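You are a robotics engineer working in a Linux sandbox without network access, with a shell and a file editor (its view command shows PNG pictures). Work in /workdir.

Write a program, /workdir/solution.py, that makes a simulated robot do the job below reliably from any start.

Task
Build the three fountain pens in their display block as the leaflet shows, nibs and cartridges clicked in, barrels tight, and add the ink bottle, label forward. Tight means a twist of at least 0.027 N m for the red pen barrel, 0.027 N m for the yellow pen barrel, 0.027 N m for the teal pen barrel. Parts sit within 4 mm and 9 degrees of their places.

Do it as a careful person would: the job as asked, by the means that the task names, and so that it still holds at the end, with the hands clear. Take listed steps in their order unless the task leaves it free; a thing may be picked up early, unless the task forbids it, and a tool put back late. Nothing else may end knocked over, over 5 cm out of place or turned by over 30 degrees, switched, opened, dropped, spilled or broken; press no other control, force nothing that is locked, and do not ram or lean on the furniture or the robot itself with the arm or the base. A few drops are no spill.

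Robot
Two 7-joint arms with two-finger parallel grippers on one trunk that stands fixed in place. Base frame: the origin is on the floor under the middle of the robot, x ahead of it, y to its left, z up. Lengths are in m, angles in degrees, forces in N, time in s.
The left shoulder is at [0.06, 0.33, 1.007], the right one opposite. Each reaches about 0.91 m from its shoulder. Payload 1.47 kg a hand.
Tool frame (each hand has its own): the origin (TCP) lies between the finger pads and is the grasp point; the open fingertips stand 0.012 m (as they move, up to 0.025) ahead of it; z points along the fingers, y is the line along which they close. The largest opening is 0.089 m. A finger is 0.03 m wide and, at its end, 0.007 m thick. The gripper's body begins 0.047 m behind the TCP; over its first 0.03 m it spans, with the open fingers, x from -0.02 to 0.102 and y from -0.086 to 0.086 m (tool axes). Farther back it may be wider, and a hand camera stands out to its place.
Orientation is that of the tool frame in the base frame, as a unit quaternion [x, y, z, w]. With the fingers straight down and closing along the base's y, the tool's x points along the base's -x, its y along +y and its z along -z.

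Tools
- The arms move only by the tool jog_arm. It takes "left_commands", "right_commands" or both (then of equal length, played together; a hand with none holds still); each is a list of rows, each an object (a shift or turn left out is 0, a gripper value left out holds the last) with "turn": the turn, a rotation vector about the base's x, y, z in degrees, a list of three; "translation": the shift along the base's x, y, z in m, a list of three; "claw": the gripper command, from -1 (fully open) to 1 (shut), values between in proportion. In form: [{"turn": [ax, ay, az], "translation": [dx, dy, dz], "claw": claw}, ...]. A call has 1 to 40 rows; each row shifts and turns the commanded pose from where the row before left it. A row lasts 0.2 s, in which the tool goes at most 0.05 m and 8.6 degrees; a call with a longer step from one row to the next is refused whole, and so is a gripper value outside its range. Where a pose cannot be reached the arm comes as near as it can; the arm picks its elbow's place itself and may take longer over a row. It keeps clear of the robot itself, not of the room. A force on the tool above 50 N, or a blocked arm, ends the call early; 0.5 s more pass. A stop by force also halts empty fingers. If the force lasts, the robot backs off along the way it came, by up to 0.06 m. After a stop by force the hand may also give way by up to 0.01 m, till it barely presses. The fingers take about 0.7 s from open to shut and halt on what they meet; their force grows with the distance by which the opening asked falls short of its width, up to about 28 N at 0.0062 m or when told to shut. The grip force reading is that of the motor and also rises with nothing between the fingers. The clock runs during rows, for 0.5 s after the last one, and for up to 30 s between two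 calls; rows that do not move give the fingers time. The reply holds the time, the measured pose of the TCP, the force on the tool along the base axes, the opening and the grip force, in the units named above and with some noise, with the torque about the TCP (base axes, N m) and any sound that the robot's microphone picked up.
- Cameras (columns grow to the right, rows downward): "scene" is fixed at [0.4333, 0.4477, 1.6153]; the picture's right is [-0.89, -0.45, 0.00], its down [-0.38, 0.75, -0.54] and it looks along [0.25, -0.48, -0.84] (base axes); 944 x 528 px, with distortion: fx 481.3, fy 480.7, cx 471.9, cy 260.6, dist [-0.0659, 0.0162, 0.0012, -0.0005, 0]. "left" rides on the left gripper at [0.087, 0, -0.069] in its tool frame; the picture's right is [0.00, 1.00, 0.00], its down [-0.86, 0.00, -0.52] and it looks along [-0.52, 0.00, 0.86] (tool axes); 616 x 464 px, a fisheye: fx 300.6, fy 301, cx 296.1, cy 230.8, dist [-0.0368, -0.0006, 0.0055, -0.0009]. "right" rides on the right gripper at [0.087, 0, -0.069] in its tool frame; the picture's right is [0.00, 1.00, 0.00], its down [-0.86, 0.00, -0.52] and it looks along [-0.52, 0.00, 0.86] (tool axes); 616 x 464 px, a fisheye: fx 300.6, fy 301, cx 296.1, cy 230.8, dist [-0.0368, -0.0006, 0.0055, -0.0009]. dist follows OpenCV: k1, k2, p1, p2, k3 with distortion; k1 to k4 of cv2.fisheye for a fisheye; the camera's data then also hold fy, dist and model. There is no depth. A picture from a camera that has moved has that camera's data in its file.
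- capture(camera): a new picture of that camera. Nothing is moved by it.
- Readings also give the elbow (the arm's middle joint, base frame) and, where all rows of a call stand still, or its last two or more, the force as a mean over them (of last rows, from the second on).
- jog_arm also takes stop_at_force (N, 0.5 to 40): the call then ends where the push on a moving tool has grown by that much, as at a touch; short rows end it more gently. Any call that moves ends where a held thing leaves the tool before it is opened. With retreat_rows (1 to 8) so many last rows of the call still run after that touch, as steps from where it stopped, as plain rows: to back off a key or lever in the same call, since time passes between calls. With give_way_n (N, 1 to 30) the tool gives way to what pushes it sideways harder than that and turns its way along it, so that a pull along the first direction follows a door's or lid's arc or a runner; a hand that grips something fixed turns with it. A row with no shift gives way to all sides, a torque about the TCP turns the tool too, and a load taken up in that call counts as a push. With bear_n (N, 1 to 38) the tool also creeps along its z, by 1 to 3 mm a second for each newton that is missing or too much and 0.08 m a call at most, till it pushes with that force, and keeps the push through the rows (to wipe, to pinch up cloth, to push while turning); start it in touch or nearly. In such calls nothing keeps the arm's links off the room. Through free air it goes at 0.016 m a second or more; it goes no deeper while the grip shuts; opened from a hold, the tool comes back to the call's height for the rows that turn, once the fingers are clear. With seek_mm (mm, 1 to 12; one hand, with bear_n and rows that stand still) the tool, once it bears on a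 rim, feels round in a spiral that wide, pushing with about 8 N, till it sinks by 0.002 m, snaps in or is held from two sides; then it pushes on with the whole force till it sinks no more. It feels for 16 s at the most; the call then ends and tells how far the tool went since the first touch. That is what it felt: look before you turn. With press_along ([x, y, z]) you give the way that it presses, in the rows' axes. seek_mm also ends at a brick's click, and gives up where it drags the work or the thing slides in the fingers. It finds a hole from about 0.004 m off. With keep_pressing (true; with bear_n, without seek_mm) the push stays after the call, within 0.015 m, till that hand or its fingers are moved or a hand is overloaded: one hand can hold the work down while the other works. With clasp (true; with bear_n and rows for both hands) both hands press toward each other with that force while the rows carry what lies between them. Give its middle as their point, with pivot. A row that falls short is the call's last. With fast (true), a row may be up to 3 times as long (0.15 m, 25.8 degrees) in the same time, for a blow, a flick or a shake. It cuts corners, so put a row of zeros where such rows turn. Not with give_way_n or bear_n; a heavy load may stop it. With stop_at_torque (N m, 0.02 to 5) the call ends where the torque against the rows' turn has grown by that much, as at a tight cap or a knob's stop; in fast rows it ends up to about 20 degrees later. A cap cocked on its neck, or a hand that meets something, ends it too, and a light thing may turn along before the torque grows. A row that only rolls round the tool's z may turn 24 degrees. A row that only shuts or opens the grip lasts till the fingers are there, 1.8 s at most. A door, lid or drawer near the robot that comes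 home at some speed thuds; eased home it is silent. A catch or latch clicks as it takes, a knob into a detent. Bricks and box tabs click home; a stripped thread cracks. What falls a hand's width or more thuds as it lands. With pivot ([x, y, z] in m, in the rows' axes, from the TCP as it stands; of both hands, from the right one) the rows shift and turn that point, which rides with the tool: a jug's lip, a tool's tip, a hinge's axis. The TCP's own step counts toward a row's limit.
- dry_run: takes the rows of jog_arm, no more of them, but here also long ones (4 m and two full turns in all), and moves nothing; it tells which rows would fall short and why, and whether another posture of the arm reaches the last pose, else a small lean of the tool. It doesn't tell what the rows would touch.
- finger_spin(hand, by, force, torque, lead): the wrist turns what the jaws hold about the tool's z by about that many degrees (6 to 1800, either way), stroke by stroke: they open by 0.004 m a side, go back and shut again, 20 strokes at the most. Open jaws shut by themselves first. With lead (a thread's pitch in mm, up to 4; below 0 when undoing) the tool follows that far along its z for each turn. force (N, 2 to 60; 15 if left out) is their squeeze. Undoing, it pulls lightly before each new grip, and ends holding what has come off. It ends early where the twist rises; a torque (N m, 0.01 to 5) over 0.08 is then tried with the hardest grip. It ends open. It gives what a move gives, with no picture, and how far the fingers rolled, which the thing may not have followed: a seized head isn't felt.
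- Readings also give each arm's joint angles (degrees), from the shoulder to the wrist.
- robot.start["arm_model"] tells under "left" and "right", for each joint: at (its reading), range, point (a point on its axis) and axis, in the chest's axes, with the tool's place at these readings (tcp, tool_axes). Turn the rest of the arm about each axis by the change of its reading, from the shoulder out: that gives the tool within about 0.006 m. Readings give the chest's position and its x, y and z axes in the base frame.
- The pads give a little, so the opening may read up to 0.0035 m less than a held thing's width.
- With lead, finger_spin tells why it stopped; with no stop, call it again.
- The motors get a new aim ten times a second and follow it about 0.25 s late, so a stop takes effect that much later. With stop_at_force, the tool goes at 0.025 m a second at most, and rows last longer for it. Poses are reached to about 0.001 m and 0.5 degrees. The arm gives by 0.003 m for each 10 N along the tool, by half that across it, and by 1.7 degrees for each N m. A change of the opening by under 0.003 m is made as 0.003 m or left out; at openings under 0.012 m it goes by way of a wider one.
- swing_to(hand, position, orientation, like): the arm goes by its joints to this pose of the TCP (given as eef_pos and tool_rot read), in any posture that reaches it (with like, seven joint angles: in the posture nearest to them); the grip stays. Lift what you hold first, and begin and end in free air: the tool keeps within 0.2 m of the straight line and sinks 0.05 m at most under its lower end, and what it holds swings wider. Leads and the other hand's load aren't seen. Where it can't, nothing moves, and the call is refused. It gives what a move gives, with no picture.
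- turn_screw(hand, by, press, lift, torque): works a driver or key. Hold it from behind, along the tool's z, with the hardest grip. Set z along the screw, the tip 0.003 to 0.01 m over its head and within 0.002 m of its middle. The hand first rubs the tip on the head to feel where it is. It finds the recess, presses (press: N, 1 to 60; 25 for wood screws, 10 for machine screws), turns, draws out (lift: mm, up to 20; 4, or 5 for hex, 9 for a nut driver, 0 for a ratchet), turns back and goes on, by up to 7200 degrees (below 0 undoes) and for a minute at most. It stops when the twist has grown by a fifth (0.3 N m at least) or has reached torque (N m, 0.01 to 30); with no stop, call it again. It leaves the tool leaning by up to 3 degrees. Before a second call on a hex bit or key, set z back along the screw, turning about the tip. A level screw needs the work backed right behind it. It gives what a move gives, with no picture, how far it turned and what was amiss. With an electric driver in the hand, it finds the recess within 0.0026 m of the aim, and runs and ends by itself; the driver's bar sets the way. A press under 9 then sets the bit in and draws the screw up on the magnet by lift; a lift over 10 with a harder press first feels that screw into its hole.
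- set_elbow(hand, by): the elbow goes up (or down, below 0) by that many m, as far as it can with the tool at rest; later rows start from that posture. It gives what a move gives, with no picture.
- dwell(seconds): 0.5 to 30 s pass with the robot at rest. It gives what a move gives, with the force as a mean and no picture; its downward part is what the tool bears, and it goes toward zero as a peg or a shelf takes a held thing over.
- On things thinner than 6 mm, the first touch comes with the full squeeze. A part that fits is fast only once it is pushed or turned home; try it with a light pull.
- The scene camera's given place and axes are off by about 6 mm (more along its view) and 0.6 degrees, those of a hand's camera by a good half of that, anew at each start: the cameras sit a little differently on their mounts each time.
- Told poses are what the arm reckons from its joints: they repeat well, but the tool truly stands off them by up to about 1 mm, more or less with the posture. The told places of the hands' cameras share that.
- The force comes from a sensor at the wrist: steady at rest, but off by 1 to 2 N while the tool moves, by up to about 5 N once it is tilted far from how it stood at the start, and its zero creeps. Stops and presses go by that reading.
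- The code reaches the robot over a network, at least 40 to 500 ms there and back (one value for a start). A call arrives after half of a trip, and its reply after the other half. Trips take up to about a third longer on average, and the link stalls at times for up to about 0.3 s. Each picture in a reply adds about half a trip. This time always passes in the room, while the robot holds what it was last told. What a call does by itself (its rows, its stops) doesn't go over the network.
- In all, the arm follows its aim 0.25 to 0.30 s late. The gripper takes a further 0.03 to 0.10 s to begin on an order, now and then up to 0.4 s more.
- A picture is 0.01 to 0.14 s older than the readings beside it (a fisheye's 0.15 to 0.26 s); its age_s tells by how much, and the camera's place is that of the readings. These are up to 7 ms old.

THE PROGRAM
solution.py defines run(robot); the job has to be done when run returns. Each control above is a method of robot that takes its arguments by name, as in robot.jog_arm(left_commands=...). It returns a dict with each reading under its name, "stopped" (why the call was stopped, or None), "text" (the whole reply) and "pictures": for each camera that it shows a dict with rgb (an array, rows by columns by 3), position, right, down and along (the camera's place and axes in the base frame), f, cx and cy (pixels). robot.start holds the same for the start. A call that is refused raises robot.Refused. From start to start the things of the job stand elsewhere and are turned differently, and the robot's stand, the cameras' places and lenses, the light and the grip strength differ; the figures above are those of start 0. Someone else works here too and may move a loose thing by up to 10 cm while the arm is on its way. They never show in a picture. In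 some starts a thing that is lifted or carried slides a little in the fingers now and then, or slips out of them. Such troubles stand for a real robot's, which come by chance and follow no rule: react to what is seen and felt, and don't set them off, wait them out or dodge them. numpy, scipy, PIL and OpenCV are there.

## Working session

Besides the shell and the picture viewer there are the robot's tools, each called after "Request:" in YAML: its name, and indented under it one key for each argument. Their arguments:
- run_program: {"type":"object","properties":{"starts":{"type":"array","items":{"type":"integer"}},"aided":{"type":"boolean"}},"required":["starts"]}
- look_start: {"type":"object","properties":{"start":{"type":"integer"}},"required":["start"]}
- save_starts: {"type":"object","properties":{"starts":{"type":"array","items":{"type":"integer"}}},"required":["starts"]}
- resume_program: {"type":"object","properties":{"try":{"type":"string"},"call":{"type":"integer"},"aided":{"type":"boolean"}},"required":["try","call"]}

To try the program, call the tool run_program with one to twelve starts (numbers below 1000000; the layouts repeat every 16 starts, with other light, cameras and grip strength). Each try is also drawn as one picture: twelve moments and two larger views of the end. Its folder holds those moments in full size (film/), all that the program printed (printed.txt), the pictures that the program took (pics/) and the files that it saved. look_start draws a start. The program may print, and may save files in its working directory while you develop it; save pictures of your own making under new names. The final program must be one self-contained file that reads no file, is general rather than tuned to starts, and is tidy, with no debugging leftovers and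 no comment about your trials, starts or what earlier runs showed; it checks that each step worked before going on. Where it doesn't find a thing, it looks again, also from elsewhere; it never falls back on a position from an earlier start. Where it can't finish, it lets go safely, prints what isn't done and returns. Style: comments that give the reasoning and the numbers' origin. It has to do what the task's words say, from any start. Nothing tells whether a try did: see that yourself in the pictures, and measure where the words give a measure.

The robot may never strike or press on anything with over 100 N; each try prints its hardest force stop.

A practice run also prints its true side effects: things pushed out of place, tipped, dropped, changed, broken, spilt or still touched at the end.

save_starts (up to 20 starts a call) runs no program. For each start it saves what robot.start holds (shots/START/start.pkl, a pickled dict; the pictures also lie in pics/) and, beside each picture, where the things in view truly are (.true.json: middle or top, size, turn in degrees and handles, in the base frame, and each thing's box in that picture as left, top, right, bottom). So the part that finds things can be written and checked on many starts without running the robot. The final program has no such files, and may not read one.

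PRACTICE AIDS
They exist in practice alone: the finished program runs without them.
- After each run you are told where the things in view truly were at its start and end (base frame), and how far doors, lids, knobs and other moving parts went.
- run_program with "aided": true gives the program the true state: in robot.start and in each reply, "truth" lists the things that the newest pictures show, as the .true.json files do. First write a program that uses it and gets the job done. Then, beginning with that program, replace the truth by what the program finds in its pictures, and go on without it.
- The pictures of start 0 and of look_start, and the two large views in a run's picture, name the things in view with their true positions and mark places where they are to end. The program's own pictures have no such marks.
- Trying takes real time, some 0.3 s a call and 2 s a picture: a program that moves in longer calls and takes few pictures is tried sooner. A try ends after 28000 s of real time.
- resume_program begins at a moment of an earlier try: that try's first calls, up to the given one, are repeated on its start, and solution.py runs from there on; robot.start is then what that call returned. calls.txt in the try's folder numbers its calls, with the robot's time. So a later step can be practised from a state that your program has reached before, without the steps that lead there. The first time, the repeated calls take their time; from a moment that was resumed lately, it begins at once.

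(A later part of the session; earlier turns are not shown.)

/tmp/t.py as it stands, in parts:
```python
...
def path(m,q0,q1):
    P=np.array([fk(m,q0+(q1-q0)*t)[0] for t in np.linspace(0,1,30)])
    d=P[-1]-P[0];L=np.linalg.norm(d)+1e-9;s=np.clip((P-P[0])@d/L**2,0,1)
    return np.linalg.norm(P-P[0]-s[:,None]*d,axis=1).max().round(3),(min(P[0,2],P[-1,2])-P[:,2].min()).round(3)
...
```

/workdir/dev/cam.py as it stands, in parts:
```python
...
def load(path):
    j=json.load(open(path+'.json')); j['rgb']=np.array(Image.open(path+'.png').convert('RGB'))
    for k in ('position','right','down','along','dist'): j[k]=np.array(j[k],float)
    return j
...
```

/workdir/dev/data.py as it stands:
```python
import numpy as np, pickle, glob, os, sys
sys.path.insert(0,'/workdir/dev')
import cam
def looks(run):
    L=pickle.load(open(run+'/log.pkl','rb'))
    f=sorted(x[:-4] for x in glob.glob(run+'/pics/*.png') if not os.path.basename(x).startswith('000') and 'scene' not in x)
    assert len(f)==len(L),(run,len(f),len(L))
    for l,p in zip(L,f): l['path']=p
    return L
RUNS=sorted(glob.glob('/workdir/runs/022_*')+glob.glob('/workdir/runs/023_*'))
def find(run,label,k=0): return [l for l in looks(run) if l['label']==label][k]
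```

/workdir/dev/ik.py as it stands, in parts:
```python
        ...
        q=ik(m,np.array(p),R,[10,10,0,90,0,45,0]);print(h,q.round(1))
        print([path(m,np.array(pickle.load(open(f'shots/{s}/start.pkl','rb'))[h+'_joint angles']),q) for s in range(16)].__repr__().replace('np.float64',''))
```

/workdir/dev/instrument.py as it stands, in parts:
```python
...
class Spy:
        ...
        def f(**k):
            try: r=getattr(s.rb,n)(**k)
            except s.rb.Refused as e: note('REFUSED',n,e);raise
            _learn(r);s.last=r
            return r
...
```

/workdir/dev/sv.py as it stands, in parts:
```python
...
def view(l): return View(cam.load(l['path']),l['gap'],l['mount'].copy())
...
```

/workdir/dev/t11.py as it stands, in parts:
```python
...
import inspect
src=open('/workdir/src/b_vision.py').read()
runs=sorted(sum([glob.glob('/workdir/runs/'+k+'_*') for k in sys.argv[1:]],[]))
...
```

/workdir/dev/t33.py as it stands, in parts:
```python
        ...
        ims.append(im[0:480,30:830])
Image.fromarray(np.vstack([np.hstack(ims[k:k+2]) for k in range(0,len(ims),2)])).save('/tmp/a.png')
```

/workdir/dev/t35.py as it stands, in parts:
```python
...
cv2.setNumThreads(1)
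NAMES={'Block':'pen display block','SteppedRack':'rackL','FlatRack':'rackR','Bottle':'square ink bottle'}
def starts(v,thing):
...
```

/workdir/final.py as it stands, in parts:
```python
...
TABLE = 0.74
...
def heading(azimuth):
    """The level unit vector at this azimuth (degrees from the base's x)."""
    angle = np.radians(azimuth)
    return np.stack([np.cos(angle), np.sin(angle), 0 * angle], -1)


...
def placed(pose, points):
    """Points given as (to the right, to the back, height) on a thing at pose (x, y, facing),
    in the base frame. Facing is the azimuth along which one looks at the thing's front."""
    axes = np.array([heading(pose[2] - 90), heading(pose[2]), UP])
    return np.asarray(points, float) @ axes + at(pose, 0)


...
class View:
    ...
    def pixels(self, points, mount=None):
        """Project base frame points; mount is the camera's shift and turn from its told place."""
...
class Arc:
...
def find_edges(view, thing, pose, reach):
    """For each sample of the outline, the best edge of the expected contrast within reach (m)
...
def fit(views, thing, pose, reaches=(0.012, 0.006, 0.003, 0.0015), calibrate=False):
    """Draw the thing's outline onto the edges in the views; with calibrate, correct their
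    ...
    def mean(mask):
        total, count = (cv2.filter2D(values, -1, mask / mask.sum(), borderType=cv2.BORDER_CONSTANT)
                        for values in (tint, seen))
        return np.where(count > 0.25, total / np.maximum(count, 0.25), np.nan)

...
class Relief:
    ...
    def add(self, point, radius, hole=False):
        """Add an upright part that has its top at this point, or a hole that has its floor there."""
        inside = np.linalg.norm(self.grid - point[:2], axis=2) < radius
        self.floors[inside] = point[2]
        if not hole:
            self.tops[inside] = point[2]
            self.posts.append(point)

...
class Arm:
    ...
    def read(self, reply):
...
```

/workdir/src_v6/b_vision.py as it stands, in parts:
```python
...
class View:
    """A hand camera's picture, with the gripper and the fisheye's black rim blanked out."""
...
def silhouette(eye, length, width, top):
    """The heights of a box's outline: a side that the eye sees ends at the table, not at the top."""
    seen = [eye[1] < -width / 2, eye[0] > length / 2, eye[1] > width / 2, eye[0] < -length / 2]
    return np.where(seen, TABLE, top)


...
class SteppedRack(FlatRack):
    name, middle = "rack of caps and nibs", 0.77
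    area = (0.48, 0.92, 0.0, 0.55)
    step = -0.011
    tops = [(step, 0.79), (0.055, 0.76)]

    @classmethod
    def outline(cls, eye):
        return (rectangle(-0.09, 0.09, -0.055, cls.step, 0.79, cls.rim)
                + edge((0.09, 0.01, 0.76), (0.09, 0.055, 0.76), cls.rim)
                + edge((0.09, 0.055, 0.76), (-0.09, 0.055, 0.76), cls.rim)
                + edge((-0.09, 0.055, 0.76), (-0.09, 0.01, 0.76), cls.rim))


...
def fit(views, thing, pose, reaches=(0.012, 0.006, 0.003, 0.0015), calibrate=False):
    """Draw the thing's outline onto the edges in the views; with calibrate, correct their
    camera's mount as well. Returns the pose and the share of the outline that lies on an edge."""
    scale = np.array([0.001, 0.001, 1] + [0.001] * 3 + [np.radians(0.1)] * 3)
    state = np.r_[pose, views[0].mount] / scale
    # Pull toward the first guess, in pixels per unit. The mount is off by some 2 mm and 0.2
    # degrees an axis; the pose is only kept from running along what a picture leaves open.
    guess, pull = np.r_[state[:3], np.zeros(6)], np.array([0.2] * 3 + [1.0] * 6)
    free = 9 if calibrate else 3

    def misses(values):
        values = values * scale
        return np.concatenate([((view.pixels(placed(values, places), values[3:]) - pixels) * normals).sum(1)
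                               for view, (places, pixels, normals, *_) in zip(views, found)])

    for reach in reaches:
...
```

```bash
cd /workdir; cat > dev/t36.py <<'E'
exec(open('/workdir/dev/sv.py').read())
C=pickle.load(open('/workdir/dev/sights.pkl','rb'))
from collections import Counter
def err(p,c):
    e=(p-c['true'])*[1000,1000,1]
    if c['thing']=='Bottle': e[2]=(e[2]+45)%90-45
    return e
print(Counter((c['thing'],'sight' in c['label']) for c in C))
for c in C:
    if 'sight' in c['label'] and not c['label'].endswith('find'):
        if not c['ok']: print('NOTOK',c['run'],c['i'],c['thing'],c['label']);continue
        e=err(c['logged'],c)
        if np.hypot(*e[:2])>2.8 or (abs(e[2])>1.5 and c['thing']!='Bottle'): print(c['run'],c['i'],c['thing'],c['label'][-25:],e.round(1))
E
python3 dev/t36.py
```

```text
Counter({('Block', True): 902, ('SteppedRack', True): 431, ('FlatRack', True): 430, ('SteppedRack', False): 374, ('FlatRack', False): 366, ('Block', False): 351, ('Bottle', False): 302, ('Bottle', True): 53})
037_start49 6 SteppedRack survey/read_colours/sight [ 2.8 -1.9 -0.3]
037_start49 13 FlatRack survey/read_colours/sight [-3.6  0.3  0.7]
037_start49 14 SteppedRack add_part/sight [ 3.  -1.2 -0.2]
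037_start49 18 SteppedRack add_part/sight [ 2.7 -1.2 -0.3]
037_start49 26 FlatRack add_part/sight [-5.   2.7  0.7]
037_start49 31 Block add_part/insert/sight [-2.8  0.8  0.1]
037_start49 35 Block tighten/sight [ 2.7  1.1 -0.8]
037_start49 36 FlatRack add_part/sight [-3.   2.1  0.7]
037_start49 40 Block add_part/insert/sight [-3.6 -1.   0.1]
037_start49 42 Block tighten/sight [-3.1  1.1 -0. ]
037_start49 44 Bottle d_bottle/face_label/sight [-3.7  2.1  1.4]
037_start49 45 Block add_bottle/sight [-2.6  1.8  0.1]
037_start55 6 SteppedRack survey/read_colours/sight [2.3 1.6 0.2]
037_start55 18 Block add_part/insert/sight [ 2.3 -2.  -0.1]
037_start55 20 Block add_part/insert/sight [ 2.9 -1.9 -0.1]
037_start55 26 Block add_part/insert/sight [ 2.4 -1.6 -0.1]
037_start55 35 Block tighten/sight [ 2.8 -2.9 -0.1]
037_start55 38 Block tighten/sight [ 2.2 -1.9 -0.2]
037_start55 44 Block add_bottle/sight [ 2.2 -2.3 -1.1]
037_start56 25 SteppedRack add_part/sight [-1.  -2.6  0.2]
037_start56 45 Block inspect/sight [0.6 2.8 0.6]
037_start65 15 Block add_part/insert/sight [-3.6 -3.2  0.1]
037_start65 16 SteppedRack add_part/sight [-2.4 -2.8  0.3]
037_start65 17 Block add_part/insert/sight [-3.1 -2.8  0.1]
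037_start65 18 SteppedRack add_part/sight [-3.3 -1.4  0.6]
037_start65 19 Block add_part/insert/sight [-2.7 -3.7  0. ]
037_start65 20 SteppedRack add_part/sight [-3.1  0.6  1. ]
037_start65 21 Block add_part/insert/sight [-3.8 -2.4  0.1]
037_start65 22 SteppedRack add_part/sight [-3.3 -1.   1.2]
037_start65 23 Block add_part/insert/sight [-0.5 -6.   0. ]
037_start65 24 Block add_part/insert/sight [-2.1 -3.6  0.1]
037_start65 25 SteppedRack add_part/sight [-4.4 -3.6  0.4]
037_start65 26 SteppedRack add_part/sight [-3.7 -1.8  0.7]
037_start65 27 Block add_part/insert/sight [-1.7 -2.7  0.1]
NOTOK 037_start65 30 FlatRack add_part/put_back/sight
037_start65 34 Block add_part/insert/sight [ 1.8 -4.  -0.5]
037_start65 41 Block tighten/sight [-0.4 -3.8  0. ]
037_start65 44 Block tighten/sight [-2.  -2.1  0.1]
037_start66 14 FlatRack survey/read_colours/sight [-4.2  2.9 -0. ]
037_start67 14 FlatRack survey/read_colours/sight [-2.9  2.2  0.2]
037_start68 24 SteppedRack add_part/sight [-0.5 -2.9  0.2]
037_start69 14 SteppedRack add_part/sight [-3.3 -1.   0. ]
037_start69 16 SteppedRack add_part/sight [-4.1 -1.  -0.2]
037_start69 18 SteppedRack add_part/sight [-3.7 -0.7 -0.2]
037_start69 20 SteppedRack add_part/sight [-3.3 -1.3 -0.4]
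037_start69 22 SteppedRack add_part/sight [-3.  -1.2 -0.3]
037_start69 24 SteppedRack add_part/sight [-3.3 -1.5 -0.3]
037_start70 14 FlatRack survey/read_colours/sight [-3.5 -1.6  0.5]
040_start0 14 SteppedRack add_part/fetch/sight [-0.6  3.3  0.5]
040_start0 15 Block d_part/fetch/insert/sight [-2.3  1.7  0.3]
040_start0 16 Block seat/face_pen/sight [-1.1  3.   0. ]
040_start0 17 SteppedRack add_part/fetch/sight [-0.1  3.2  0.4]
040_start0 59 SteppedRack add_part/fetch/sight [-1.1  2.9 -0.1]
040_start0 61 SteppedRack add_part/fetch/sight [-1.2  3.1 -0.1]
040_start0 62 Block d_part/fetch/insert/sight [-1.6  2.5  0.4]
040_start0 66 Block click_in/face_pen/sight [0.2 3.4 0.4]
040_start0 109 Block add_bottle/sight [ 1.2  2.6 -0.5]
040_start1 15 Block d_part/fetch/insert/sight [-1.   3.3 -0.3]
040_start1 19 Block d_part/fetch/insert/sight [-0.8  2.8 -0.3]
040_start1 30 Block d_part/fetch/insert/sight [ 0.9  4.1 -0.2]
040_start1 31 Block seat/face_pen/sight [ 1.4  2.6 -0.4]
040_start1 32 SteppedRack add_part/fetch/sight [1.5 3.  0.8]
040_start1 56 SteppedRack add_part/fetch/sight [2.5 2.7 0.3]
040_start1 58 SteppedRack add_part/fetch/sight [ 1.5  3.  -0.1]
040_start1 70 Block tighten/face_pen/sight [ 2.1  3.7 -0.4]
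040_start1 71 Block tighten/face_pen/sight [ 2.1  3.  -0.4]
040_start1 138 Block tighten/face_pen/sight [ 2.3  2.1 -0.4]
040_start1 139 Block tighten/face_pen/sight [ 2.5  2.1 -0.5]
040_start1 140 Block tighten/face_pen/sight [ 0.5  4.8 -0.3]
040_start1 141 Block tighten/face_pen/sight [ 1.1  3.4 -0.4]
040_start2 7 SteppedRack survey/read_colours/sight [-0.9  4.6  0.9]
040_start2 17 Block d_part/fetch/insert/sight [0.  3.6 0.8]
040_start3 64 FlatRack n/stand_up/stand_in/sight [-0.2  3.1  0.1]
040_start3 103 Bottle d_bottle/face_label/sight [-0.4  3.2  0.7]
041_start11 71 FlatRack drop/sight [ 2.  -2.4  0. ]
041_start11 77 FlatRack drop/sight [ 1.9 -2.5  0.1]
041_start5 72 FlatRack drop/sight [-2.5  2.1  0.5]
041_start6 6 SteppedRack survey/read_colours/sight [-3.1  1.3  0.3]
041_start7 6 SteppedRack survey/read_colours/sight [-3.2  0.5 -0.1]
041_start7 7 SteppedRack survey/read_colours/sight [-2.8  1.4 -0.1]
041_start7 16 SteppedRack drop/sight [-2.9  1.   0.2]
041_start7 22 SteppedRack drop/sight [-3.4 -0.5 -0.3]
041_start8 16 SteppedRack drop/sight [ 1.4 -3.  -0.7]
042_start71 159 Bottle d_bottle/face_label/sight [ 0.2  2.9 -0.3]
042_start72 48 Block add_part/seat/sight [3.4 0.9 0.5]
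042_start72 49 Block _part/seat/face_pen/sight [3.6 2.9 0.6]
042_start72 50 Block add_part/seat/sight [3.8 1.3 0.5]
042_start72 52 Block add_part/seat/sight [2.8 1.4 0.5]
042_start72 53 Block _part/seat/face_pen/sight [3.6 0.8 0.3]
042_start72 54 Block add_part/seat/sight [4.  0.6 0.3]
042_start72 55 Block _part/seat/face_pen/sight [ 3.5 -0.5  0.4]
042_start72 57 Block _part/seat/face_pen/sight [4.1 0.6 0.4]
042_start72 58 Block add_part/seat/sight [5.3 2.7 0.6]
042_start72 59 Block _part/seat/face_pen/sight [3.5 1.8 0.4]
042_start72 60 Block add_part/seat/sight [3.2 2.1 0.3]
042_start72 61 Block _part/seat/face_pen/sight [3.7 1.  0.4]
042_start72 62 Block add_part/seat/sight [3.4 1.6 0.3]
042_start72 63 Block _part/seat/face_pen/sight [5.  0.7 0.5]
042_start72 64 Block add_part/seat/sight [4.9 1.3 0.5]
042_start72 65 Block _part/seat/face_pen/sight [4.  1.3 0.4]
042_start72 74 Block add_part/seat/sight [3.5 0.9 0.4]
042_start72 75 Block _part/seat/face_pen/sight [4.2 1.6 0.4]
042_start72 76 Block add_part/seat/sight [3.1 1.6 0.4]
042_start72 78 Block add_part/seat/sight [2.3 1.6 0.4]
042_start72 79 Block _part/seat/face_pen/sight [ 4.  -0.2  0.4]
042_start72 80 Block add_part/seat/sight [4.3 1.2 0.5]
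042_start72 81 Block _part/seat/face_pen/sight [3.8 0.2 0.4]
042_start72 82 Block add_part/seat/sight [3.9 1.5 0.3]
042_start72 83 Block _part/seat/face_pen/sight [ 4.5 -0.3  0.3]
042_start72 84 Block add_part/seat/sight [4.4 0.2 0.4]
042_start72 85 Block _part/seat/face_pen/sight [2.8 0.  0.3]
042_start72 86 Block add_part/seat/sight [3.4 1.3 0.3]
042_start72 87 Block _part/seat/face_pen/sight [1.9 2.6 0.4]
042_start72 88 Block add_part/seat/sight [2.2 2.3 0.3]
042_start72 90 Block add_part/seat/sight [4.1 1.7 0.5]
042_start72 91 Block _part/seat/face_pen/sight [3.5 0.9 0.3]
042_start72 92 Block add_part/seat/sight [2.6 1.3 0.5]
042_start72 93 Block _part/seat/face_pen/sight [3.7 1.3 0.4]
042_start72 154 Block add_part/seat/sight [2.3 2.3 0.5]
042_start72 155 Block _part/seat/face_pen/sight [4.  0.8 0.5]
042_start72 156 Block add_part/seat/sight [2.4 2.1 0.5]
042_start72 158 Block add_part/seat/sight [4.4 0.8 0.5]
042_start72 159 Block _part/seat/face_pen/sight [ 4.7 -0.4  0.3]
042_start72 160 Block add_part/seat/sight [ 3.3  1.6 -0.1]
042_start72 161 Block _part/seat/face_pen/sight [ 3.9  0.4 -0. ]
042_start72 162 Block add_part/seat/sight [ 6.6  0.7 -0.1]
042_start72 163 Block _part/seat/face_pen/sight [ 3.   0.2 -0.1]
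042_start72 164 Block add_part/seat/sight [7.1 1.5 0.1]
042_start72 165 Block add_part/seat/sight [ 4.6 -0.3  0. ]
042_start72 166 Block _part/seat/face_pen/sight [3.  1.6 0.1]
042_start72 167 Block add_part/seat/sight [ 5.1  1.  -0. ]
042_start72 168 Block _part/seat/face_pen/sight [5.4 1.  0.1]
042_start72 169 Block add_part/seat/sight [ 3.   1.6 -0.1]
042_start72 170 Block _part/seat/face_pen/sight [3.9 0.6 0.1]
042_start72 171 Block add_part/seat/sight [4.3 1.9 0.1]
042_start72 173 Block add_part/seat/sight [5.4 1.3 0. ]
042_start72 174 Block _part/seat/face_pen/sight [3.4 1.2 0. ]
042_start72 175 Block add_part/seat/sight [4.3 1.2 0.1]
042_start72 176 Block _part/seat/face_pen/sight [4.2 1.4 0.2]
042_start72 177 Block add_part/seat/sight [4.9 1.9 0.1]
042_start72 178 Block _part/seat/face_pen/sight [ 4.4  1.3 -0. ]
042_start72 179 Block add_part/seat/sight [ 4.9  0.3 -0. ]
042_start72 180 Block _part/seat/face_pen/sight [4.2 1.3 0.1]
042_start72 181 Block add_part/seat/sight [ 5.6  1.3 -0. ]
042_start72 183 Block _part/seat/face_pen/sight [3.  0.9 0. ]
042_start72 207 Block add_part/seat/sight [ 2.9  1.5 -0. ]
042_start72 209 Block add_part/seat/sight [ 3.4  0.6 -0.3]
042_start72 210 Block _part/seat/face_pen/sight [3.6 0.6 0. ]
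042_start72 211 Block add_part/seat/sight [3.7 2.2 0. ]
042_start72 212 Block _part/seat/face_pen/sight [ 4.6  1.6 -0. ]
042_start72 213 Block add_part/seat/sight [3.8 1.7 0. ]
042_start72 214 Block _part/seat/face_pen/sight [4.5 1.3 0.1]
042_start72 215 Block add_part/seat/sight [5.  1.9 0.1]
042_start72 216 Block _part/seat/face_pen/sight [ 4.2  1.7 -0. ]
042_start72 217 Block add_part/seat/sight [3.7 2.4 0.1]
042_start72 218 Block _part/seat/face_pen/sight [2.8 0.9 0. ]
042_start72 219 Block add_part/seat/sight [4.3 2.2 0.1]
042_start72 220 Block _part/seat/face_pen/sight [5.1 0.5 0. ]
042_start72 221 Block add_part/seat/sight [5.2 1.9 0.1]
042_start72 222 Block _part/seat/face_pen/sight [3.7 1.1 0.1]
042_start72 223 Block add_part/seat/sight [ 5.4  1.9 -0.2]
042_start72 224 Block _part/seat/face_pen/sight [3.5 0.8 0. ]
042_start72 225 Block add_part/seat/sight [4.5 1.5 0.1]
042_start72 226 Block _part/seat/face_pen/sight [2.7 1.3 0.1]
042_start72 227 Block add_part/seat/sight [3.7 2.  0.1]
042_start72 228 Block _part/seat/face_pen/sight [4.3 1.8 0.1]
042_start72 249 SteppedRack add_part/fetch/sight [ 0.8 -2.8 -0.6]
042_start72 312 FlatRack add_part/fetch/sight [ 3.  -0.4 -0.2]
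042_start72 313 Block d_part/fetch/insert/sight [4.3 1.  0.1]
042_start72 314 Block d_part/fetch/insert/sight [2.1 2.7 0.2]
042_start72 351 FlatRack n/stand_up/stand_in/sight [ 4.  -0.7 -0.3]
042_start72 357 Block d_part/fetch/insert/sight [3.5 1.2 0.1]
042_start72 358 FlatRack add_part/fetch/sight [ 3.4 -1.2 -0.2]
042_start72 359 Block d_part/fetch/insert/sight [4.1 1.4 0.1]
042_start72 363 Block add_bottle/sight [ 3.2 -0.3  0. ]
042_start74 66 Block add_part/seat/sight [ 3.8 -0.5  0.1]
042_start74 80 Block add_part/seat/sight [ 2.9 -0.3  0.1]
042_start74 82 Block add_part/seat/sight [ 3.1 -0.3 -0.1]
042_start74 84 Block add_part/seat/sight [ 3.4 -0.4 -0.1]
042_start74 98 Block add_part/seat/sight [ 2.9 -0.2 -0. ]
042_start74 125 Block _part/seat/face_pen/sight [2.4 1.7 0.3]
042_start74 128 Block add_part/seat/sight [ 2.4  1.7 -0.1]
042_start74 133 Block d_part/fetch/insert/sight [2.  2.6 0.5]
042_start74 185 Bottle d_bottle/face_label/sight [0.2 2.9 0.3]
042_start74 186 Block add_bottle/sight [2.8 2.2 0.3]
044_start1 150 Block empt5/add_part/seat/sight [ 2.3  2.2 -0.1]
044_start12 6 SteppedRack survey/read_colours/sight [-0.8  2.8 -0.4]
044_start12 118 Block n/stand_up/stand_in/sight [ 0.2  3.  -0.1]
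044_start5 78 Block empt5/add_part/seat/sight [-2.8  1.4 -0.2]
044_start6 189 Block n/stand_up/stand_in/sight [ 1.1 -3.3  0.3]
044_start6 222 Block n/stand_up/stand_in/sight [ 1.2 -5.5  0.3]
044_start6 244 Block empt5/add_part/seat/sight [ 1.4 -3.4  0.1]
046_start0 8 Bottle d_bottle/face_label/sight [-0.8  2.8 -3.3]
046_start0 11 Block add_bottle/sight [ 3.1  1.5 -0.4]
046_start1 8 Bottle d_bottle/face_label/sight [-2.6  2.2 -2.2]
046_start1 10 Bottle d_bottle/face_label/sight [-4.   1.7  0.5]
046_start2 10 Bottle d_bottle/face_label/sight [-6.4  4.3 -3.2]
046_start2 12 Bottle d_bottle/face_label/sight [-5.6  4.3 -1.7]
046_start2 14 Bottle d_bottle/face_label/sight [-5.3  4.  -2.2]
046_start2 16 Bottle d_bottle/face_label/sight [-5.7  4.4  1.7]
046_start2 18 Bottle d_bottle/face_label/sight [-5.7  4.8 -1.2]
046_start2 20 Bottle d_bottle/face_label/sight [-5.1  5.2 -2.1]
046_start2 22 Bottle d_bottle/face_label/sight [-6.1  4.  -1.6]
046_start4 10 Bottle d_bottle/face_label/sight [-4.4  6.1  0.7]
046_start4 11 Bottle d_bottle/face_label/sight [-7.  10.6  2.1]
046_start4 12 Bottle d_bottle/face_label/sight [-4.2  6.3  0.6]
046_start4 13 Bottle d_bottle/face_label/sight [-4.9  6.7  0.3]
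046_start4 15 Bottle d_bottle/face_label/sight [-4.1  5.1 -2.5]
046_start4 17 Bottle d_bottle/face_label/sight [-3.7  5.8  1.2]
046_start4 19 Bottle d_bottle/face_label/sight [-4.7  5.   0.7]
046_start4 21 Bottle d_bottle/face_label/sight [-4.4  5.5 -0.4]
046_start4 23 Bottle d_bottle/face_label/sight [-4.7  5.9 -2.9]
046_start4 25 Bottle d_bottle/face_label/sight [-4.1  5.5  0.9]
046_start5 6 FlatRack survey/read_colours/sight [ 2.8 -0.1  0.1]
046_start6 13 Block add_bottle/sight [ 2.6 -2.5  0.1]
046_start7 11 Bottle d_bottle/face_label/sight [-2.5  2.6  1.1]
047_start11 134 FlatRack add_part/fetch/sight [ 1.6 -2.5  0. ]
047_start11 360 FlatRack add_part/fetch/sight [ 1.4 -2.8  0.1]
047_start11 361 FlatRack part/fetch/stand_in/sight [ 1.2 -3.   0. ]
047_start11 370 FlatRack add_part/fetch/sight [ 1.2 -2.8  0. ]
047_start11 373 FlatRack add_part/fetch/sight [ 2.  -2.7 -0. ]
047_start11 395 FlatRack add_part/fetch/sight [ 3.1 -1.5 -0.1]
047_start13 243 Block inspect/sight [-2.6  1.3 -0.4]
047_start13 244 Block inspect/sight [-2.8  2.5 -0.3]
047_start2 60 SteppedRack n/stand_up/stand_in/sight [-1.3  2.9  0.5]
047_start7 21 SteppedRack add_part/fetch/sight [-2.6 -1.6 -0.2]
047_start7 33 SteppedRack add_part/fetch/sight [-3.1  0.1 -0.2]
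047_start8 15 SteppedRack add_part/fetch/sight [-2.  -2.1 -0.1]
047_start8 16 Block d_part/fetch/insert/sight [ 2.4 -3.2  0.3]
047_start8 18 Block d_part/fetch/insert/sight [-2.1 -2.4  0.3]
047_start8 23 SteppedRack add_part/fetch/sight [-0.8 -3.  -0.4]
047_start8 24 Block d_part/fetch/insert/sight [ 2.5 -6.1  0.2]
047_start8 25 Block d_part/fetch/insert/sight [ 1.6 -3.4  0.3]
047_start8 30 SteppedRack add_part/fetch/sight [ 0.9 -4.2 -1.4]
047_start8 32 Block d_part/fetch/insert/sight [ 3.1 -8.3  0.4]
047_start8 34 Block d_part/fetch/insert/sight [-2.3 -1.7  0.4]
047_start8 39 SteppedRack add_part/fetch/sight [-1.6 -3.2  0.4]
047_start8 40 Block d_part/fetch/insert/sight [ 0.9 -3.5  0.3]
047_start8 50 SteppedRack add_part/fetch/sight [-2.1 -1.9  0.4]
047_start8 70 Block d_part/fetch/insert/sight [-0.6 -4.   0.3]
047_start8 71 Block d_part/fetch/insert/sight [ 2.5 -6.3  0.1]
047_start8 120 SteppedRack add_part/fetch/sight [-0.7 -3.2  0.1]
047_start8 121 Block d_part/fetch/insert/sight [ 1.2 -8.4  0.3]
047_start8 122 Block d_part/fetch/insert/sight [ 2.  -5.9  0.4]
047_start8 140 FlatRack add_part/fetch/sight [ 3.   1.2 -0.2]
047_start8 142 FlatRack add_part/fetch/sight [ 3.6  1.8 -0.1]
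047_start8 144 FlatRack add_part/fetch/sight [ 3.2  1.2 -0.1]
047_start8 145 Block d_part/fetch/insert/sight [2.7 0.9 0.5]
047_start9 21 Block d_part/fetch/insert/sight [-0.9  3.1 -0. ]
047_start9 27 Block d_part/fetch/insert/sight [-1.6  3.5 -0. ]
047_start9 33 Block d_part/fetch/insert/sight [-0.7  3.  -0. ]
047_start9 35 Block d_part/fetch/insert/sight [-1.1  3.1 -0. ]
047_start9 37 Block d_part/fetch/insert/sight [-1.7  2.5 -0. ]
047_start9 64 Block d_part/fetch/insert/sight [-1.2  3.4  0. ]
047_start9 159 Block inspect/sight [ 2.9  0.1 -0.1]
050_start11 44 Block t/click_in/face_pen/sight [ 2.4 -1.6  0.2]
050_start11 226 FlatRack add_part/fetch/sight [ 1.7 -2.6  0.5]
050_start3 72 SteppedRack n/stand_up/stand_in/sight [-2.3 -1.8  0.3]
050_start7 6 SteppedRack survey/read_colours/sight [-2.8 -0.7  0.1]
050_start7 21 SteppedRack add_part/fetch/sight [-2.6 -1.3 -0.3]
050_start7 33 SteppedRack add_part/fetch/sight [-2.8 -1.5 -0.1]
052_start85 13 FlatRack survey/read_colours/sight [-5.5  1.6  0.3]
052_start85 38 FlatRack mpt2/add_part/fetch/sight [-6.8  1.5  0.2]
052_start86 28 SteppedRack mpt2/add_part/fetch/sight [-66.8 -14.1   0.1]
052_start86 30 SteppedRack mpt2/add_part/fetch/sight [-66.8 -14.4   0.1]
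052_start86 32 SteppedRack mpt2/add_part/fetch/sight [-67.1 -14.5   0.1]
052_start86 46 SteppedRack mpt2/add_part/fetch/sight [-66.9 -14.3   0.1]
052_start86 48 SteppedRack mpt2/add_part/fetch/sight [-66.9 -14.    0.1]
```

```bash
cd /workdir; cat > dev/t37.py <<'E'
exec(open('/workdir/dev/sv.py').read())
C=pickle.load(open('/workdir/dev/sights.pkl','rb'))
from collections import defaultdict
C=[c for c in C if c['run'][:3] in('049','050','052') and c['label'].endswith('fetch/sight')]
for th in('SteppedRack','FlatRack'):
    thing=globals()[th];print(th)
    R=defaultdict(lambda:defaultdict(list))
    for c in C:
        if c['thing']!=th: continue
        v=view(c);pose,s=fit([v],thing,c['true'],(0.003,0.0015))
        pl,px,nn,w,n=find_edges(v,thing,pose,0.0015)
        m=((v.pixels(placed(pose,pl))-px)*nn).sum(1)
        names=np.where(abs(pl[:,1]+0.055)<1e-6,'front',np.where(abs(pl[:,1]-0.055)<1e-6,'back',np.where(abs(pl[:,1]+0.011)<1e-6,'step',np.where(pl[:,2]>0.78,'sideHi','sideLo'))))
        for k in('front','step','back','sideHi','sideLo'):
            q=(names==k)&(w>0.4)
            R[c['run']][k].append((np.median(m[q]) if q.sum()>3 else np.nan,q.sum(),(names==k).sum()))
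        R[c['run']]['s'].append(s);R[c['run']]['z']=c['mount'][2]*1000
    for r,d in R.items():
        print(r,'z %.1f'%d['z'],'sup %.2f-%.2f'%(min(d['s']),max(d['s'])),' '.join('%s %.1f (%d/%d)'%(k,np.nanmean(np.array(d[k])[:,0]),np.array(d[k])[:,1].mean(),np.array(d[k])[:,2].mean()) for k in('front','step','back','sideHi','sideLo') if np.array(d[k])[:,1].max()>3))
E
python3 dev/t37.py 2>&1 | grep -v Warn
```

```text
SteppedRack
049_start2 z 1.0 sup 0.41-0.63 front 0.3 (29/29) step -0.5 (37/37) back 0.9 (45/45) sideHi 0.2 (15/15) sideLo 0.9 (21/21)
049_start8 z 6.4 sup 0.41-0.65 front -0.1 (31/31) step -0.8 (37/37) back 1.4 (44/44) sideHi 0.5 (16/16) sideLo 0.5 (20/20)
050_start10 z 3.8 sup 0.42-0.53 front 2.1 (35/37) step -0.3 (44/44) back 1.9 (45/45) sideHi 0.4 (21/21) sideLo 1.0 (22/22)
050_start11 z 4.6 sup 0.00-0.53 front -0.1 (16/17) step -0.9 (12/14) back 0.4 (12/12) sideHi 0.0 (6/8) sideLo 0.2 (5/7)
050_start13 z -1.3 sup 0.00-0.62 front 0.1 (11/16) step -0.9 (20/20) back 0.7 (27/27) sideHi -0.0 (8/10) sideLo 0.5 (11/12)
050_start2 z 1.2 sup 0.44-0.66 front 0.3 (31/31) step -0.4 (37/38) back 0.9 (45/45) sideHi 0.1 (16/16) sideLo 0.9 (21/21)
050_start3 z -2.6 sup 0.40-0.65 front -0.1 (29/29) step -1.0 (39/39) back 1.1 (45/45) sideHi 0.2 (16/16) sideLo 0.7 (21/21)
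050_start7 z 2.9 sup 0.45-0.58 front 1.4 (35/35) step -0.4 (45/45) back 1.9 (45/45) sideHi 0.2 (20/20) sideLo 0.9 (22/22)
050_start8 z 6.4 sup 0.40-0.63 front -0.1 (31/31) step -0.8 (37/37) back 1.5 (44/44) sideHi 0.5 (15/15) sideLo 0.6 (20/21)
050_start9 z -3.8 sup 0.48-0.77 front 0.2 (32/32) step -0.5 (39/39) back 1.3 (45/45) sideHi 0.0 (16/16) sideLo 0.7 (21/22)
052_start85 z -10.2 sup 0.48-0.60 front 0.8 (33/33) step -0.3 (45/45) back 1.5 (45/45) sideHi 0.1 (19/19) sideLo 0.7 (21/22)
052_start86 z 5.1 sup 0.29-0.55 front 0.2 (28/33) step -0.7 (45/45) back 1.9 (45/45) sideHi 0.0 (21/21) sideLo 1.0 (21/22)
FlatRack
049_start2 z -1.3 sup 0.69-0.89 front 0.1 (31/31) back 0.2 (38/45) sideLo 0.1 (48/50)
049_start8 z -1.4 sup 0.69-0.89 front 0.2 (30/30) back 0.2 (38/45) sideLo 0.2 (48/50)
050_start10 z -0.3 sup 0.72-0.90 front -0.0 (30/30) back 0.0 (38/45) sideLo -0.0 (50/52)
050_start11 z -1.6 sup 0.00-0.45 front -0.1 (3/11) back -0.1 (0/15) sideLo -0.0 (16/18)
050_start13 z -2.0 sup 0.00-0.97 front 0.2 (20/21) back 0.1 (25/28) sideLo 0.1 (37/38)
050_start2 z -1.1 sup 0.67-0.89 front 0.1 (31/31) back 0.2 (37/45) sideLo 0.1 (49/51)
050_start3 z 4.8 sup 0.68-0.87 front 0.2 (30/30) back 0.2 (38/45) sideLo 0.1 (45/48)
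050_start7 z -1.5 sup 0.69-0.89 front -0.1 (32/32) back -0.1 (33/45) sideLo -0.0 (52/54)
050_start8 z -1.4 sup 0.69-0.90 front 0.2 (34/34) back 0.3 (36/45) sideLo 0.2 (49/51)
050_start9 z -1.3 sup 0.76-0.88 front 0.1 (31/31) back 0.3 (37/45) sideLo -0.1 (51/52)
052_start85 z -6.7 sup 0.74-0.74 front 0.2 (26/45) back 0.1 (30/45) sideLo -0.1 (50/54)
052_start86 z 1.7 sup 0.88-0.88 front 0.1 (44/45) back 0.1 (30/45) sideLo 0.1 (53/54)
```

```bash
cd /workdir; ls runs/050_start11/pics | grep png | sort | sed -n '1,8p'; python3 - <<'E'
s=open('/workdir/dev/data.py').read()
s=s.replace("and 'scene' not in x)\n","and 'scene' not in x);f.sort(key=lambda x:int(os.path.basename(x).split('_')[0]))\n")
open('/workdir/dev/data.py','w').write(s)
E
cat > dev/t35b.py <<'E'
src=open('/workdir/dev/t35.py').read().split("R=[r for")[0];exec(src)
C=pickle.load(open('/workdir/dev/sights.pkl','rb'));bad=[]
for r in sorted({c['run'] for c in C}):
    L=looks('/workdir/runs/'+r)
    if any(L[c['i']]['path']!=c['path'] for c in C if c['run']==r): bad.append(r)
print(bad)
with Pool(2) as p: C=[c for c in C if c['run'] not in bad]+sum(p.map(do,['/workdir/runs/'+r for r in bad],1),[])
pickle.dump(C,open('/workdir/dev/sights.pkl','wb'));print(len(C))
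E
OMP_NUM_THREADS=1 python3 dev/t35b.py 2>&1 | grep -v Warn
```

```text
000_left.png
000_right.png
000_scene.png
006_left.png
010_left.png
014_left.png
017_left.png
023_left.png
['042_start72', '042_start73', '042_start74', '044_start6', '047_start11', '047_start13', '047_start2', '047_start3', '047_start7', '050_start11', '050_start13']
3209
```

```bash
cd /workdir; cat > dev/t38.py <<'E'
# bundle adjustment of the model's measures over many views
exec(open('/workdir/dev/sv.py').read())
from scipy.optimize import least_squares
C=pickle.load(open('/workdir/dev/sights.pkl','rb'))
C=[c for c in C if c['run'][:3] in('049','050','052') and 'sight' in c['label'] and not c['label'].endswith('find') and c['mount'].any()]
th=sys.argv[1];thing=globals()[th]
D=[]
for c in C:
    if c['thing']!=th: continue
    v=view(c);pose,s=fit([v],thing,c['true'],(0.003,0.0015))
    if s<0.2: continue
    pl,px,nn,w,n=find_edges(v,thing,pose,0.0015);q=w>0.4
    v.rgb=None;D.append((v,pose,pl[q],px[q],nn[q]))
D=D[::2];print(len(D))
def J(pl):
    hi=pl[:,2]>(0.78 if th=='SteppedRack' else 0.77);Z=np.zeros_like(pl);out={}
    def d(name,q,axis,sign=1):
        z=Z.copy();z[:,axis]=q*sign*0.001;out[name]=z
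    hl,hw=np.array(thing.size)/2
    d('zhi',hi,2);d('zlo',~hi,2)
    d('step',abs(pl[:,1]+0.011)<1e-6,1)
    d('len',abs(abs(pl[:,0])-hl)<1e-6,0,np.sign(pl[:,0]));d('wid',abs(abs(pl[:,1])-hw)<1e-6,1,np.sign(pl[:,1]))
    return out
def solve(names):
    A=[];B=[]
    for v,pose,pl,px,nn in D:
        f=lambda p,pl:((v.pixels(placed(p,pl))-px)*nn).sum(1)
        m=f(pose,pl);P=np.array([f(pose+e,pl)-m for e in np.diag([1e-3,1e-3,0.1])]).T
        j=J(pl);G=np.array([f(pose,pl+j[k])-m for k in names]+[np.ones(len(m))]).T
        w=1/np.hypot(1,m/2);P,G,m=P*w[:,None],G*w[:,None],m*w
        Q=np.eye(len(m))-P@np.linalg.pinv(P);A.append(Q@G);B.append(Q@m)
    A=np.vstack(A);B=np.concatenate(B)
    for a in (A[:,:-1],A):
        x=-np.linalg.lstsq(a,B,rcond=None)[0];print(dict(zip(names+['px'],x.round(2))),'rms %.2f -> %.2f'%(B.std(),(B+a@x).std()))
for names in (['zlo'],['zlo','step'],['zhi','zlo','step'],['zhi','zlo','step','len','wid']): solve(names)
E
for t in SteppedRack FlatRack Block; do echo $t; OMP_NUM_THREADS=1 python3 dev/t38.py $t 2>&1 | grep -v Warn | sed 's/np.float64//g'; done
```

```text
SteppedRack
62
{'zlo': (3.31)} rms 0.82 -> 0.52
{'zlo': (3.6), 'px': (0.15)} rms 0.82 -> 0.51
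{'zlo': (2.94), 'step': (-0.47)} rms 0.82 -> 0.47
{'zlo': (2.13), 'step': (-0.81), 'px': (-0.27)} rms 0.82 -> 0.46
{'zhi': (0.46), 'zlo': (2.93), 'step': (-0.56)} rms 0.82 -> 0.46
{'zhi': (-0.72), 'zlo': (1.16), 'step': (-1.1), 'px': (-0.61)} rms 0.82 -> 0.46
{'zhi': (3.86), 'zlo': (6.58), 'step': (-0.44), 'len': (-1.67), 'wid': (-0.83)} rms 0.82 -> 0.45
{'zhi': (5.07), 'zlo': (7.87), 'step': (-0.65), 'len': (-2.59), 'wid': (-1.49), 'px': (-0.42)} rms 0.82 -> 0.45
FlatRack
52
{'zlo': (0.29)} rms 0.27 -> 0.27
{'zlo': (0.11), 'px': (-0.06)} rms 0.27 -> 0.27
{'zlo': (0.29), 'step': (-0.0)} rms 0.27 -> 0.27
{'zlo': (0.11), 'step': (-0.0), 'px': (-0.06)} rms 0.27 -> 0.27
{'zhi': (-0.0), 'zlo': (0.29), 'step': (-0.0)} rms 0.27 -> 0.27
{'zhi': (-0.0), 'zlo': (0.11), 'step': (0.0), 'px': (-0.06)} rms 0.27 -> 0.27
{'zhi': (-0.0), 'zlo': (3.39), 'step': (0.0), 'len': (-1.27), 'wid': (-0.73)} rms 0.27 -> 0.27
{'zhi': (-0.0), 'zlo': (2.81), 'step': (0.0), 'len': (-0.92), 'wid': (-0.47), 'px': (0.12)} rms 0.27 -> 0.27
Block
101
{'zlo': (2.29)} rms 0.33 -> 0.31
{'zlo': (2.36), 'px': (-0.01)} rms 0.33 -> 0.31
{'zlo': (2.29), 'step': (-0.0)} rms 0.33 -> 0.31
{'zlo': (2.36), 'step': (-0.0), 'px': (-0.01)} rms 0.33 -> 0.31
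{'zhi': (0.24), 'zlo': (2.73), 'step': (-0.0)} rms 0.33 -> 0.30
{'zhi': (0.59), 'zlo': (2.54), 'step': (-0.0), 'px': (0.13)} rms 0.33 -> 0.29
{'zhi': (1.12), 'zlo': (3.46), 'step': (-0.0), 'len': (-0.55), 'wid': (-0.17)} rms 0.33 -> 0.28
{'zhi': (1.3), 'zlo': (3.31), 'step': (0.0), 'len': (-0.49), 'wid': (-0.08), 'px': (0.15)} rms 0.33 -> 0.28
```

```bash
cd /workdir; cat > dev/t39.py <<'E'
exec(open('/workdir/dev/sv.py').read())
C=pickle.load(open('/workdir/dev/sights.pkl','rb'))
C=[c for c in C if c['run'][:3] in('050','052') and c['label'].endswith(('fetch/sight','insert/sight','add_bottle/sight','face_label/sight')) and c['mount'].any()]
src=open('/workdir/src/b_vision.py').read()
def variant(subs):
    s=src
    for a,b in subs: assert a in s,a;s=s.replace(a,b)
    exec(s,globals())
LOW=[("0.01, 0.76)","0.01, 0.763)"),("0.055, 0.76),","0.055, 0.763),"),("step = -0.011","step = -0.0115")]
BOT=[("np.where(seen, TABLE, top)","np.where(seen, TABLE + 0.0025, top)")]
PULL=[("[1.0] * 6","[1.0,1.0,0.4,1,1,1]")]
PULL2=[("[1.0] * 6","[0.5,0.5,0.25,0.5,0.5,0.5]")]
V={}
for name,subs in (('now',[]),('low',LOW),('low+bot',LOW+BOT),('low+bot+pull',LOW+BOT+PULL),('low+bot+pull2',LOW+BOT+PULL2)):
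    variant(subs);E={};sup=[];ms=[]
    for r in sorted({c['run'] for c in C}):
        L=looks('/workdir/runs/'+r);M={}
        for h in('left','right'):
            ls=[l for l in L if l['hand']==h and l['label'].endswith('survey')][-4:];t=ls[-1]['truth']['pen display block']
            m=np.zeros(6);vs=[View(cam.load(l['path']),l['gap'],m) for l in ls]
            p,s=fit(vs,Block,np.array([*t['centre'][:2],t['yaw']+90]),calibrate=True);M[h]=m;sup.append(s);ms.append(m*1000)
        n={}
        for c in C:
            if c['run']!=r: continue
            h=L[c['i']]['hand'];k=(c['thing'],h);n[k]=n.get(k,0)+1
            if n[k]>4: continue
            v=View(cam.load(c['path']),c['gap'],M[h].copy());t=c['true'].copy()
            if c['thing']=='Bottle': t[2]+=90*round((c['logged'][2]-t[2])/90)
            p,s=fit([v],globals()[c['thing']],t,(0.003,0.0015,0.0015))
            e=(p-t)[:2]*1000;E.setdefault(k,[]).append([e@heading(t[2]-90)[:2],e@heading(t[2])[:2],p[2]-t[2],s])
    print(name,'cal support %.2f'%np.mean(sup),'mount mean',np.mean(ms,0)[:3].round(1))
    for k,e in sorted(E.items()): e=np.array(e);print('   ',k,len(e),'mean',e.mean(0).round(2),'sd',e.std(0).round(2),'minsup %.2f'%e[:,3].min())
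E
OMP_NUM_THREADS=1 python3 dev/t39.py 2>&1 | grep -v Warn
```

```text
now cal support 0.85 mount mean [ 0.2  0.9 -0.2]
    ('Block', 'left') 40 mean [ 0.02 -0.24  0.17  0.92] sd [1.18 0.89 0.33 0.07] minsup 0.76
    ('Block', 'right') 34 mean [0.14 0.53 0.03 0.95] sd [0.58 0.84 0.38 0.05] minsup 0.75
    ('FlatRack', 'right') 34 mean [0.34 0.24 0.   0.86] sd [0.71 0.67 0.25 0.04] minsup 0.73
    ('SteppedRack', 'left') 40 mean [ 0.39 -0.95  0.14  0.51] sd [1.04 0.71 0.4  0.09] minsup 0.30
low cal support 0.85 mount mean [ 0.2  0.9 -0.2]
    ('Block', 'left') 40 mean [ 0.02 -0.24  0.17  0.92] sd [1.18 0.89 0.33 0.07] minsup 0.76
    ('Block', 'right') 34 mean [0.14 0.53 0.03 0.95] sd [0.58 0.84 0.38 0.05] minsup 0.75
    ('FlatRack', 'right') 34 mean [0.34 0.24 0.   0.86] sd [0.71 0.67 0.25 0.04] minsup 0.73
    ('SteppedRack', 'left') 40 mean [ 0.27 -0.97  0.18  0.8 ] sd [1.02 0.67 0.27 0.1 ] minsup 0.53
low+bot cal support 0.85 mount mean [ 0.2  0.8 -0.1]
    ('Block', 'left') 40 mean [ 0.02 -0.22  0.17  0.92] sd [1.17 0.9  0.33 0.07] minsup 0.76
    ('Block', 'right') 34 mean [0.1  0.56 0.04 0.95] sd [0.58 0.84 0.37 0.05] minsup 0.76
    ('FlatRack', 'right') 34 mean [0.31 0.28 0.   0.86] sd [0.72 0.68 0.25 0.04] minsup 0.73
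    ('SteppedRack', 'left') 40 mean [ 0.28 -0.94  0.17  0.8 ] sd [1.02 0.68 0.27 0.1 ] minsup 0.53
low+bot+pull cal support 0.85 mount mean [ 0.2  0.8 -0.1]
    ('Block', 'left') 40 mean [ 0.02 -0.21  0.17  0.93] sd [1.17 0.91 0.34 0.06] minsup 0.80
    ('Block', 'right') 34 mean [0.11 0.55 0.04 0.95] sd [0.58 0.85 0.37 0.05] minsup 0.76
    ('FlatRack', 'right') 34 mean [0.31 0.27 0.   0.86] sd [0.72 0.68 0.25 0.04] minsup 0.73
    ('SteppedRack', 'left') 40 mean [ 0.3  -0.93  0.17  0.8 ] sd [1.02 0.68 0.26 0.1 ] minsup 0.53
low+bot+pull2 cal support 0.85 mount mean [ 0.1  0.6 -0.2]
    ('Block', 'left') 40 mean [ 0.08 -0.17  0.19  0.93] sd [1.17 0.94 0.37 0.06] minsup 0.80
    ('Block', 'right') 34 mean [0.13 0.53 0.03 0.95] sd [0.55 0.85 0.4  0.05] minsup 0.75
    ('FlatRack', 'right') 34 mean [ 0.29  0.26 -0.    0.87] sd [0.74 0.66 0.24 0.04] minsup 0.73
    ('SteppedRack', 'left') 40 mean [ 0.36 -0.88  0.19  0.8 ] sd [1.01 0.65 0.29 0.1 ] minsup 0.53
```

```bash
cd /workdir; for f in runs/0[2345]*/log.txt; do awk -v f=$f '/^=====/{s=$0} /(stand_in|put_back)\/peck\/feel/ && /STOP/ && s~/ cap / && $1!~/stand_up/ {match($0,/foot [0-9.]+/); print f, s, substr($0,RSTART,RLENGTH)}' $f; done | head -20; echo; grep -n "0\.76\b" src/*.py | cut -c1-150
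```

```text
runs/025_start38/log.txt ===== teal cap add_part foot 0.7441
runs/025_start38/log.txt ===== yellow cap add_part foot 0.7543
runs/025_start38/log.txt ===== yellow cap add_part foot 0.7557
runs/025_start38/log.txt ===== yellow cap add_part foot 0.7551
runs/025_start38/log.txt ===== yellow cap add_part foot 0.7527
runs/025_start42/log.txt ===== teal cap add_part foot 0.7477
runs/032_start49/log.txt ===== teal cap add_part foot 0.7572
runs/032_start49/log.txt ===== teal cap add_part foot 0.7576
runs/032_start49/log.txt ===== teal cap add_part foot 0.7483
runs/032_start58/log.txt ===== yellow cap add_part foot 0.7482
runs/032_start63/log.txt ===== yellow cap add_part foot 0.7442
runs/037_start70/log.txt ===== yellow cap add_part foot 0.7527

src/b_vision.py:89:    name, size, middle, tint = "rack of barrels and cartridges", (0.18, 0.11), 0.76, YELLOWER / 0.12
src/b_vision.py:91:    slots, tops = (-0.06, 0.0, 0.06), [(0.055, 0.76)]
src/b_vision.py:96:        return rectangle(-0.09, 0.09, -0.055, 0.055, 0.76, cls.rim)
src/b_vision.py:103:    tops = [(step, 0.79), (0.055, 0.76)]
src/b_vision.py:108:                + edge((0.09, 0.01, 0.76), (0.09, 0.055, 0.76), cls.rim)
src/b_vision.py:109:                + edge((0.09, 0.055, 0.76), (-0.09, 0.055, 0.76), cls.rim)
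src/b_vision.py:110:                + edge((-0.09, 0.055, 0.76), (-0.09, 0.01, 0.76), cls.rim))
src/d_job.py:15:CAP = Part("cap", SteppedRack, row=0.03, deck=0.76, foot=0.744, length=0.062,
src/d_job.py:25:CARTRIDGE = Part("cartridge", FlatRack, row=-0.03, deck=0.76, foot=0.745, length=0.048,
src/d_job.py:30:BARREL = Part("barrel", FlatRack, row=0.03, deck=0.76, foot=0.745, length=0.08,
src/d_job.py:287:        spot = np.clip(at(target, 0.76), (0.58, -0.42, 0), (0.88, 0.42, 1))  # for the arm's sake
```

```bash
cd /workdir; cat > dev/t40.py <<'E'
exec(open('/workdir/dev/sv.py').read())
from PIL import Image
C=pickle.load(open('/workdir/dev/sights.pkl','rb'))
seen=set();ims=[]
for c in C:
    if c['thing']=='FlatRack' and c['label'].endswith(('fetch/sight','add_part/sight')) and c['run'].split('_')[1] not in seen and c['run'][:3] in('037','050','052'):
        seen.add(c['run'].split('_')[1]);im=view(c).lens['rgb'][60:340,60:540];im=cv2.resize(im,None,fx=.75,fy=.75,interpolation=cv2.INTER_AREA)
        cv2.putText(im,c['run'],(2,12),0,0.4,(255,0,0));ims.append(im)
ims=ims[-16:]
Image.fromarray(np.vstack([np.hstack(ims[k:k+4]) for k in range(0,16,4)])).save('/tmp/a.png')
E
python3 dev/t40.py
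```

```text
(no output)
```

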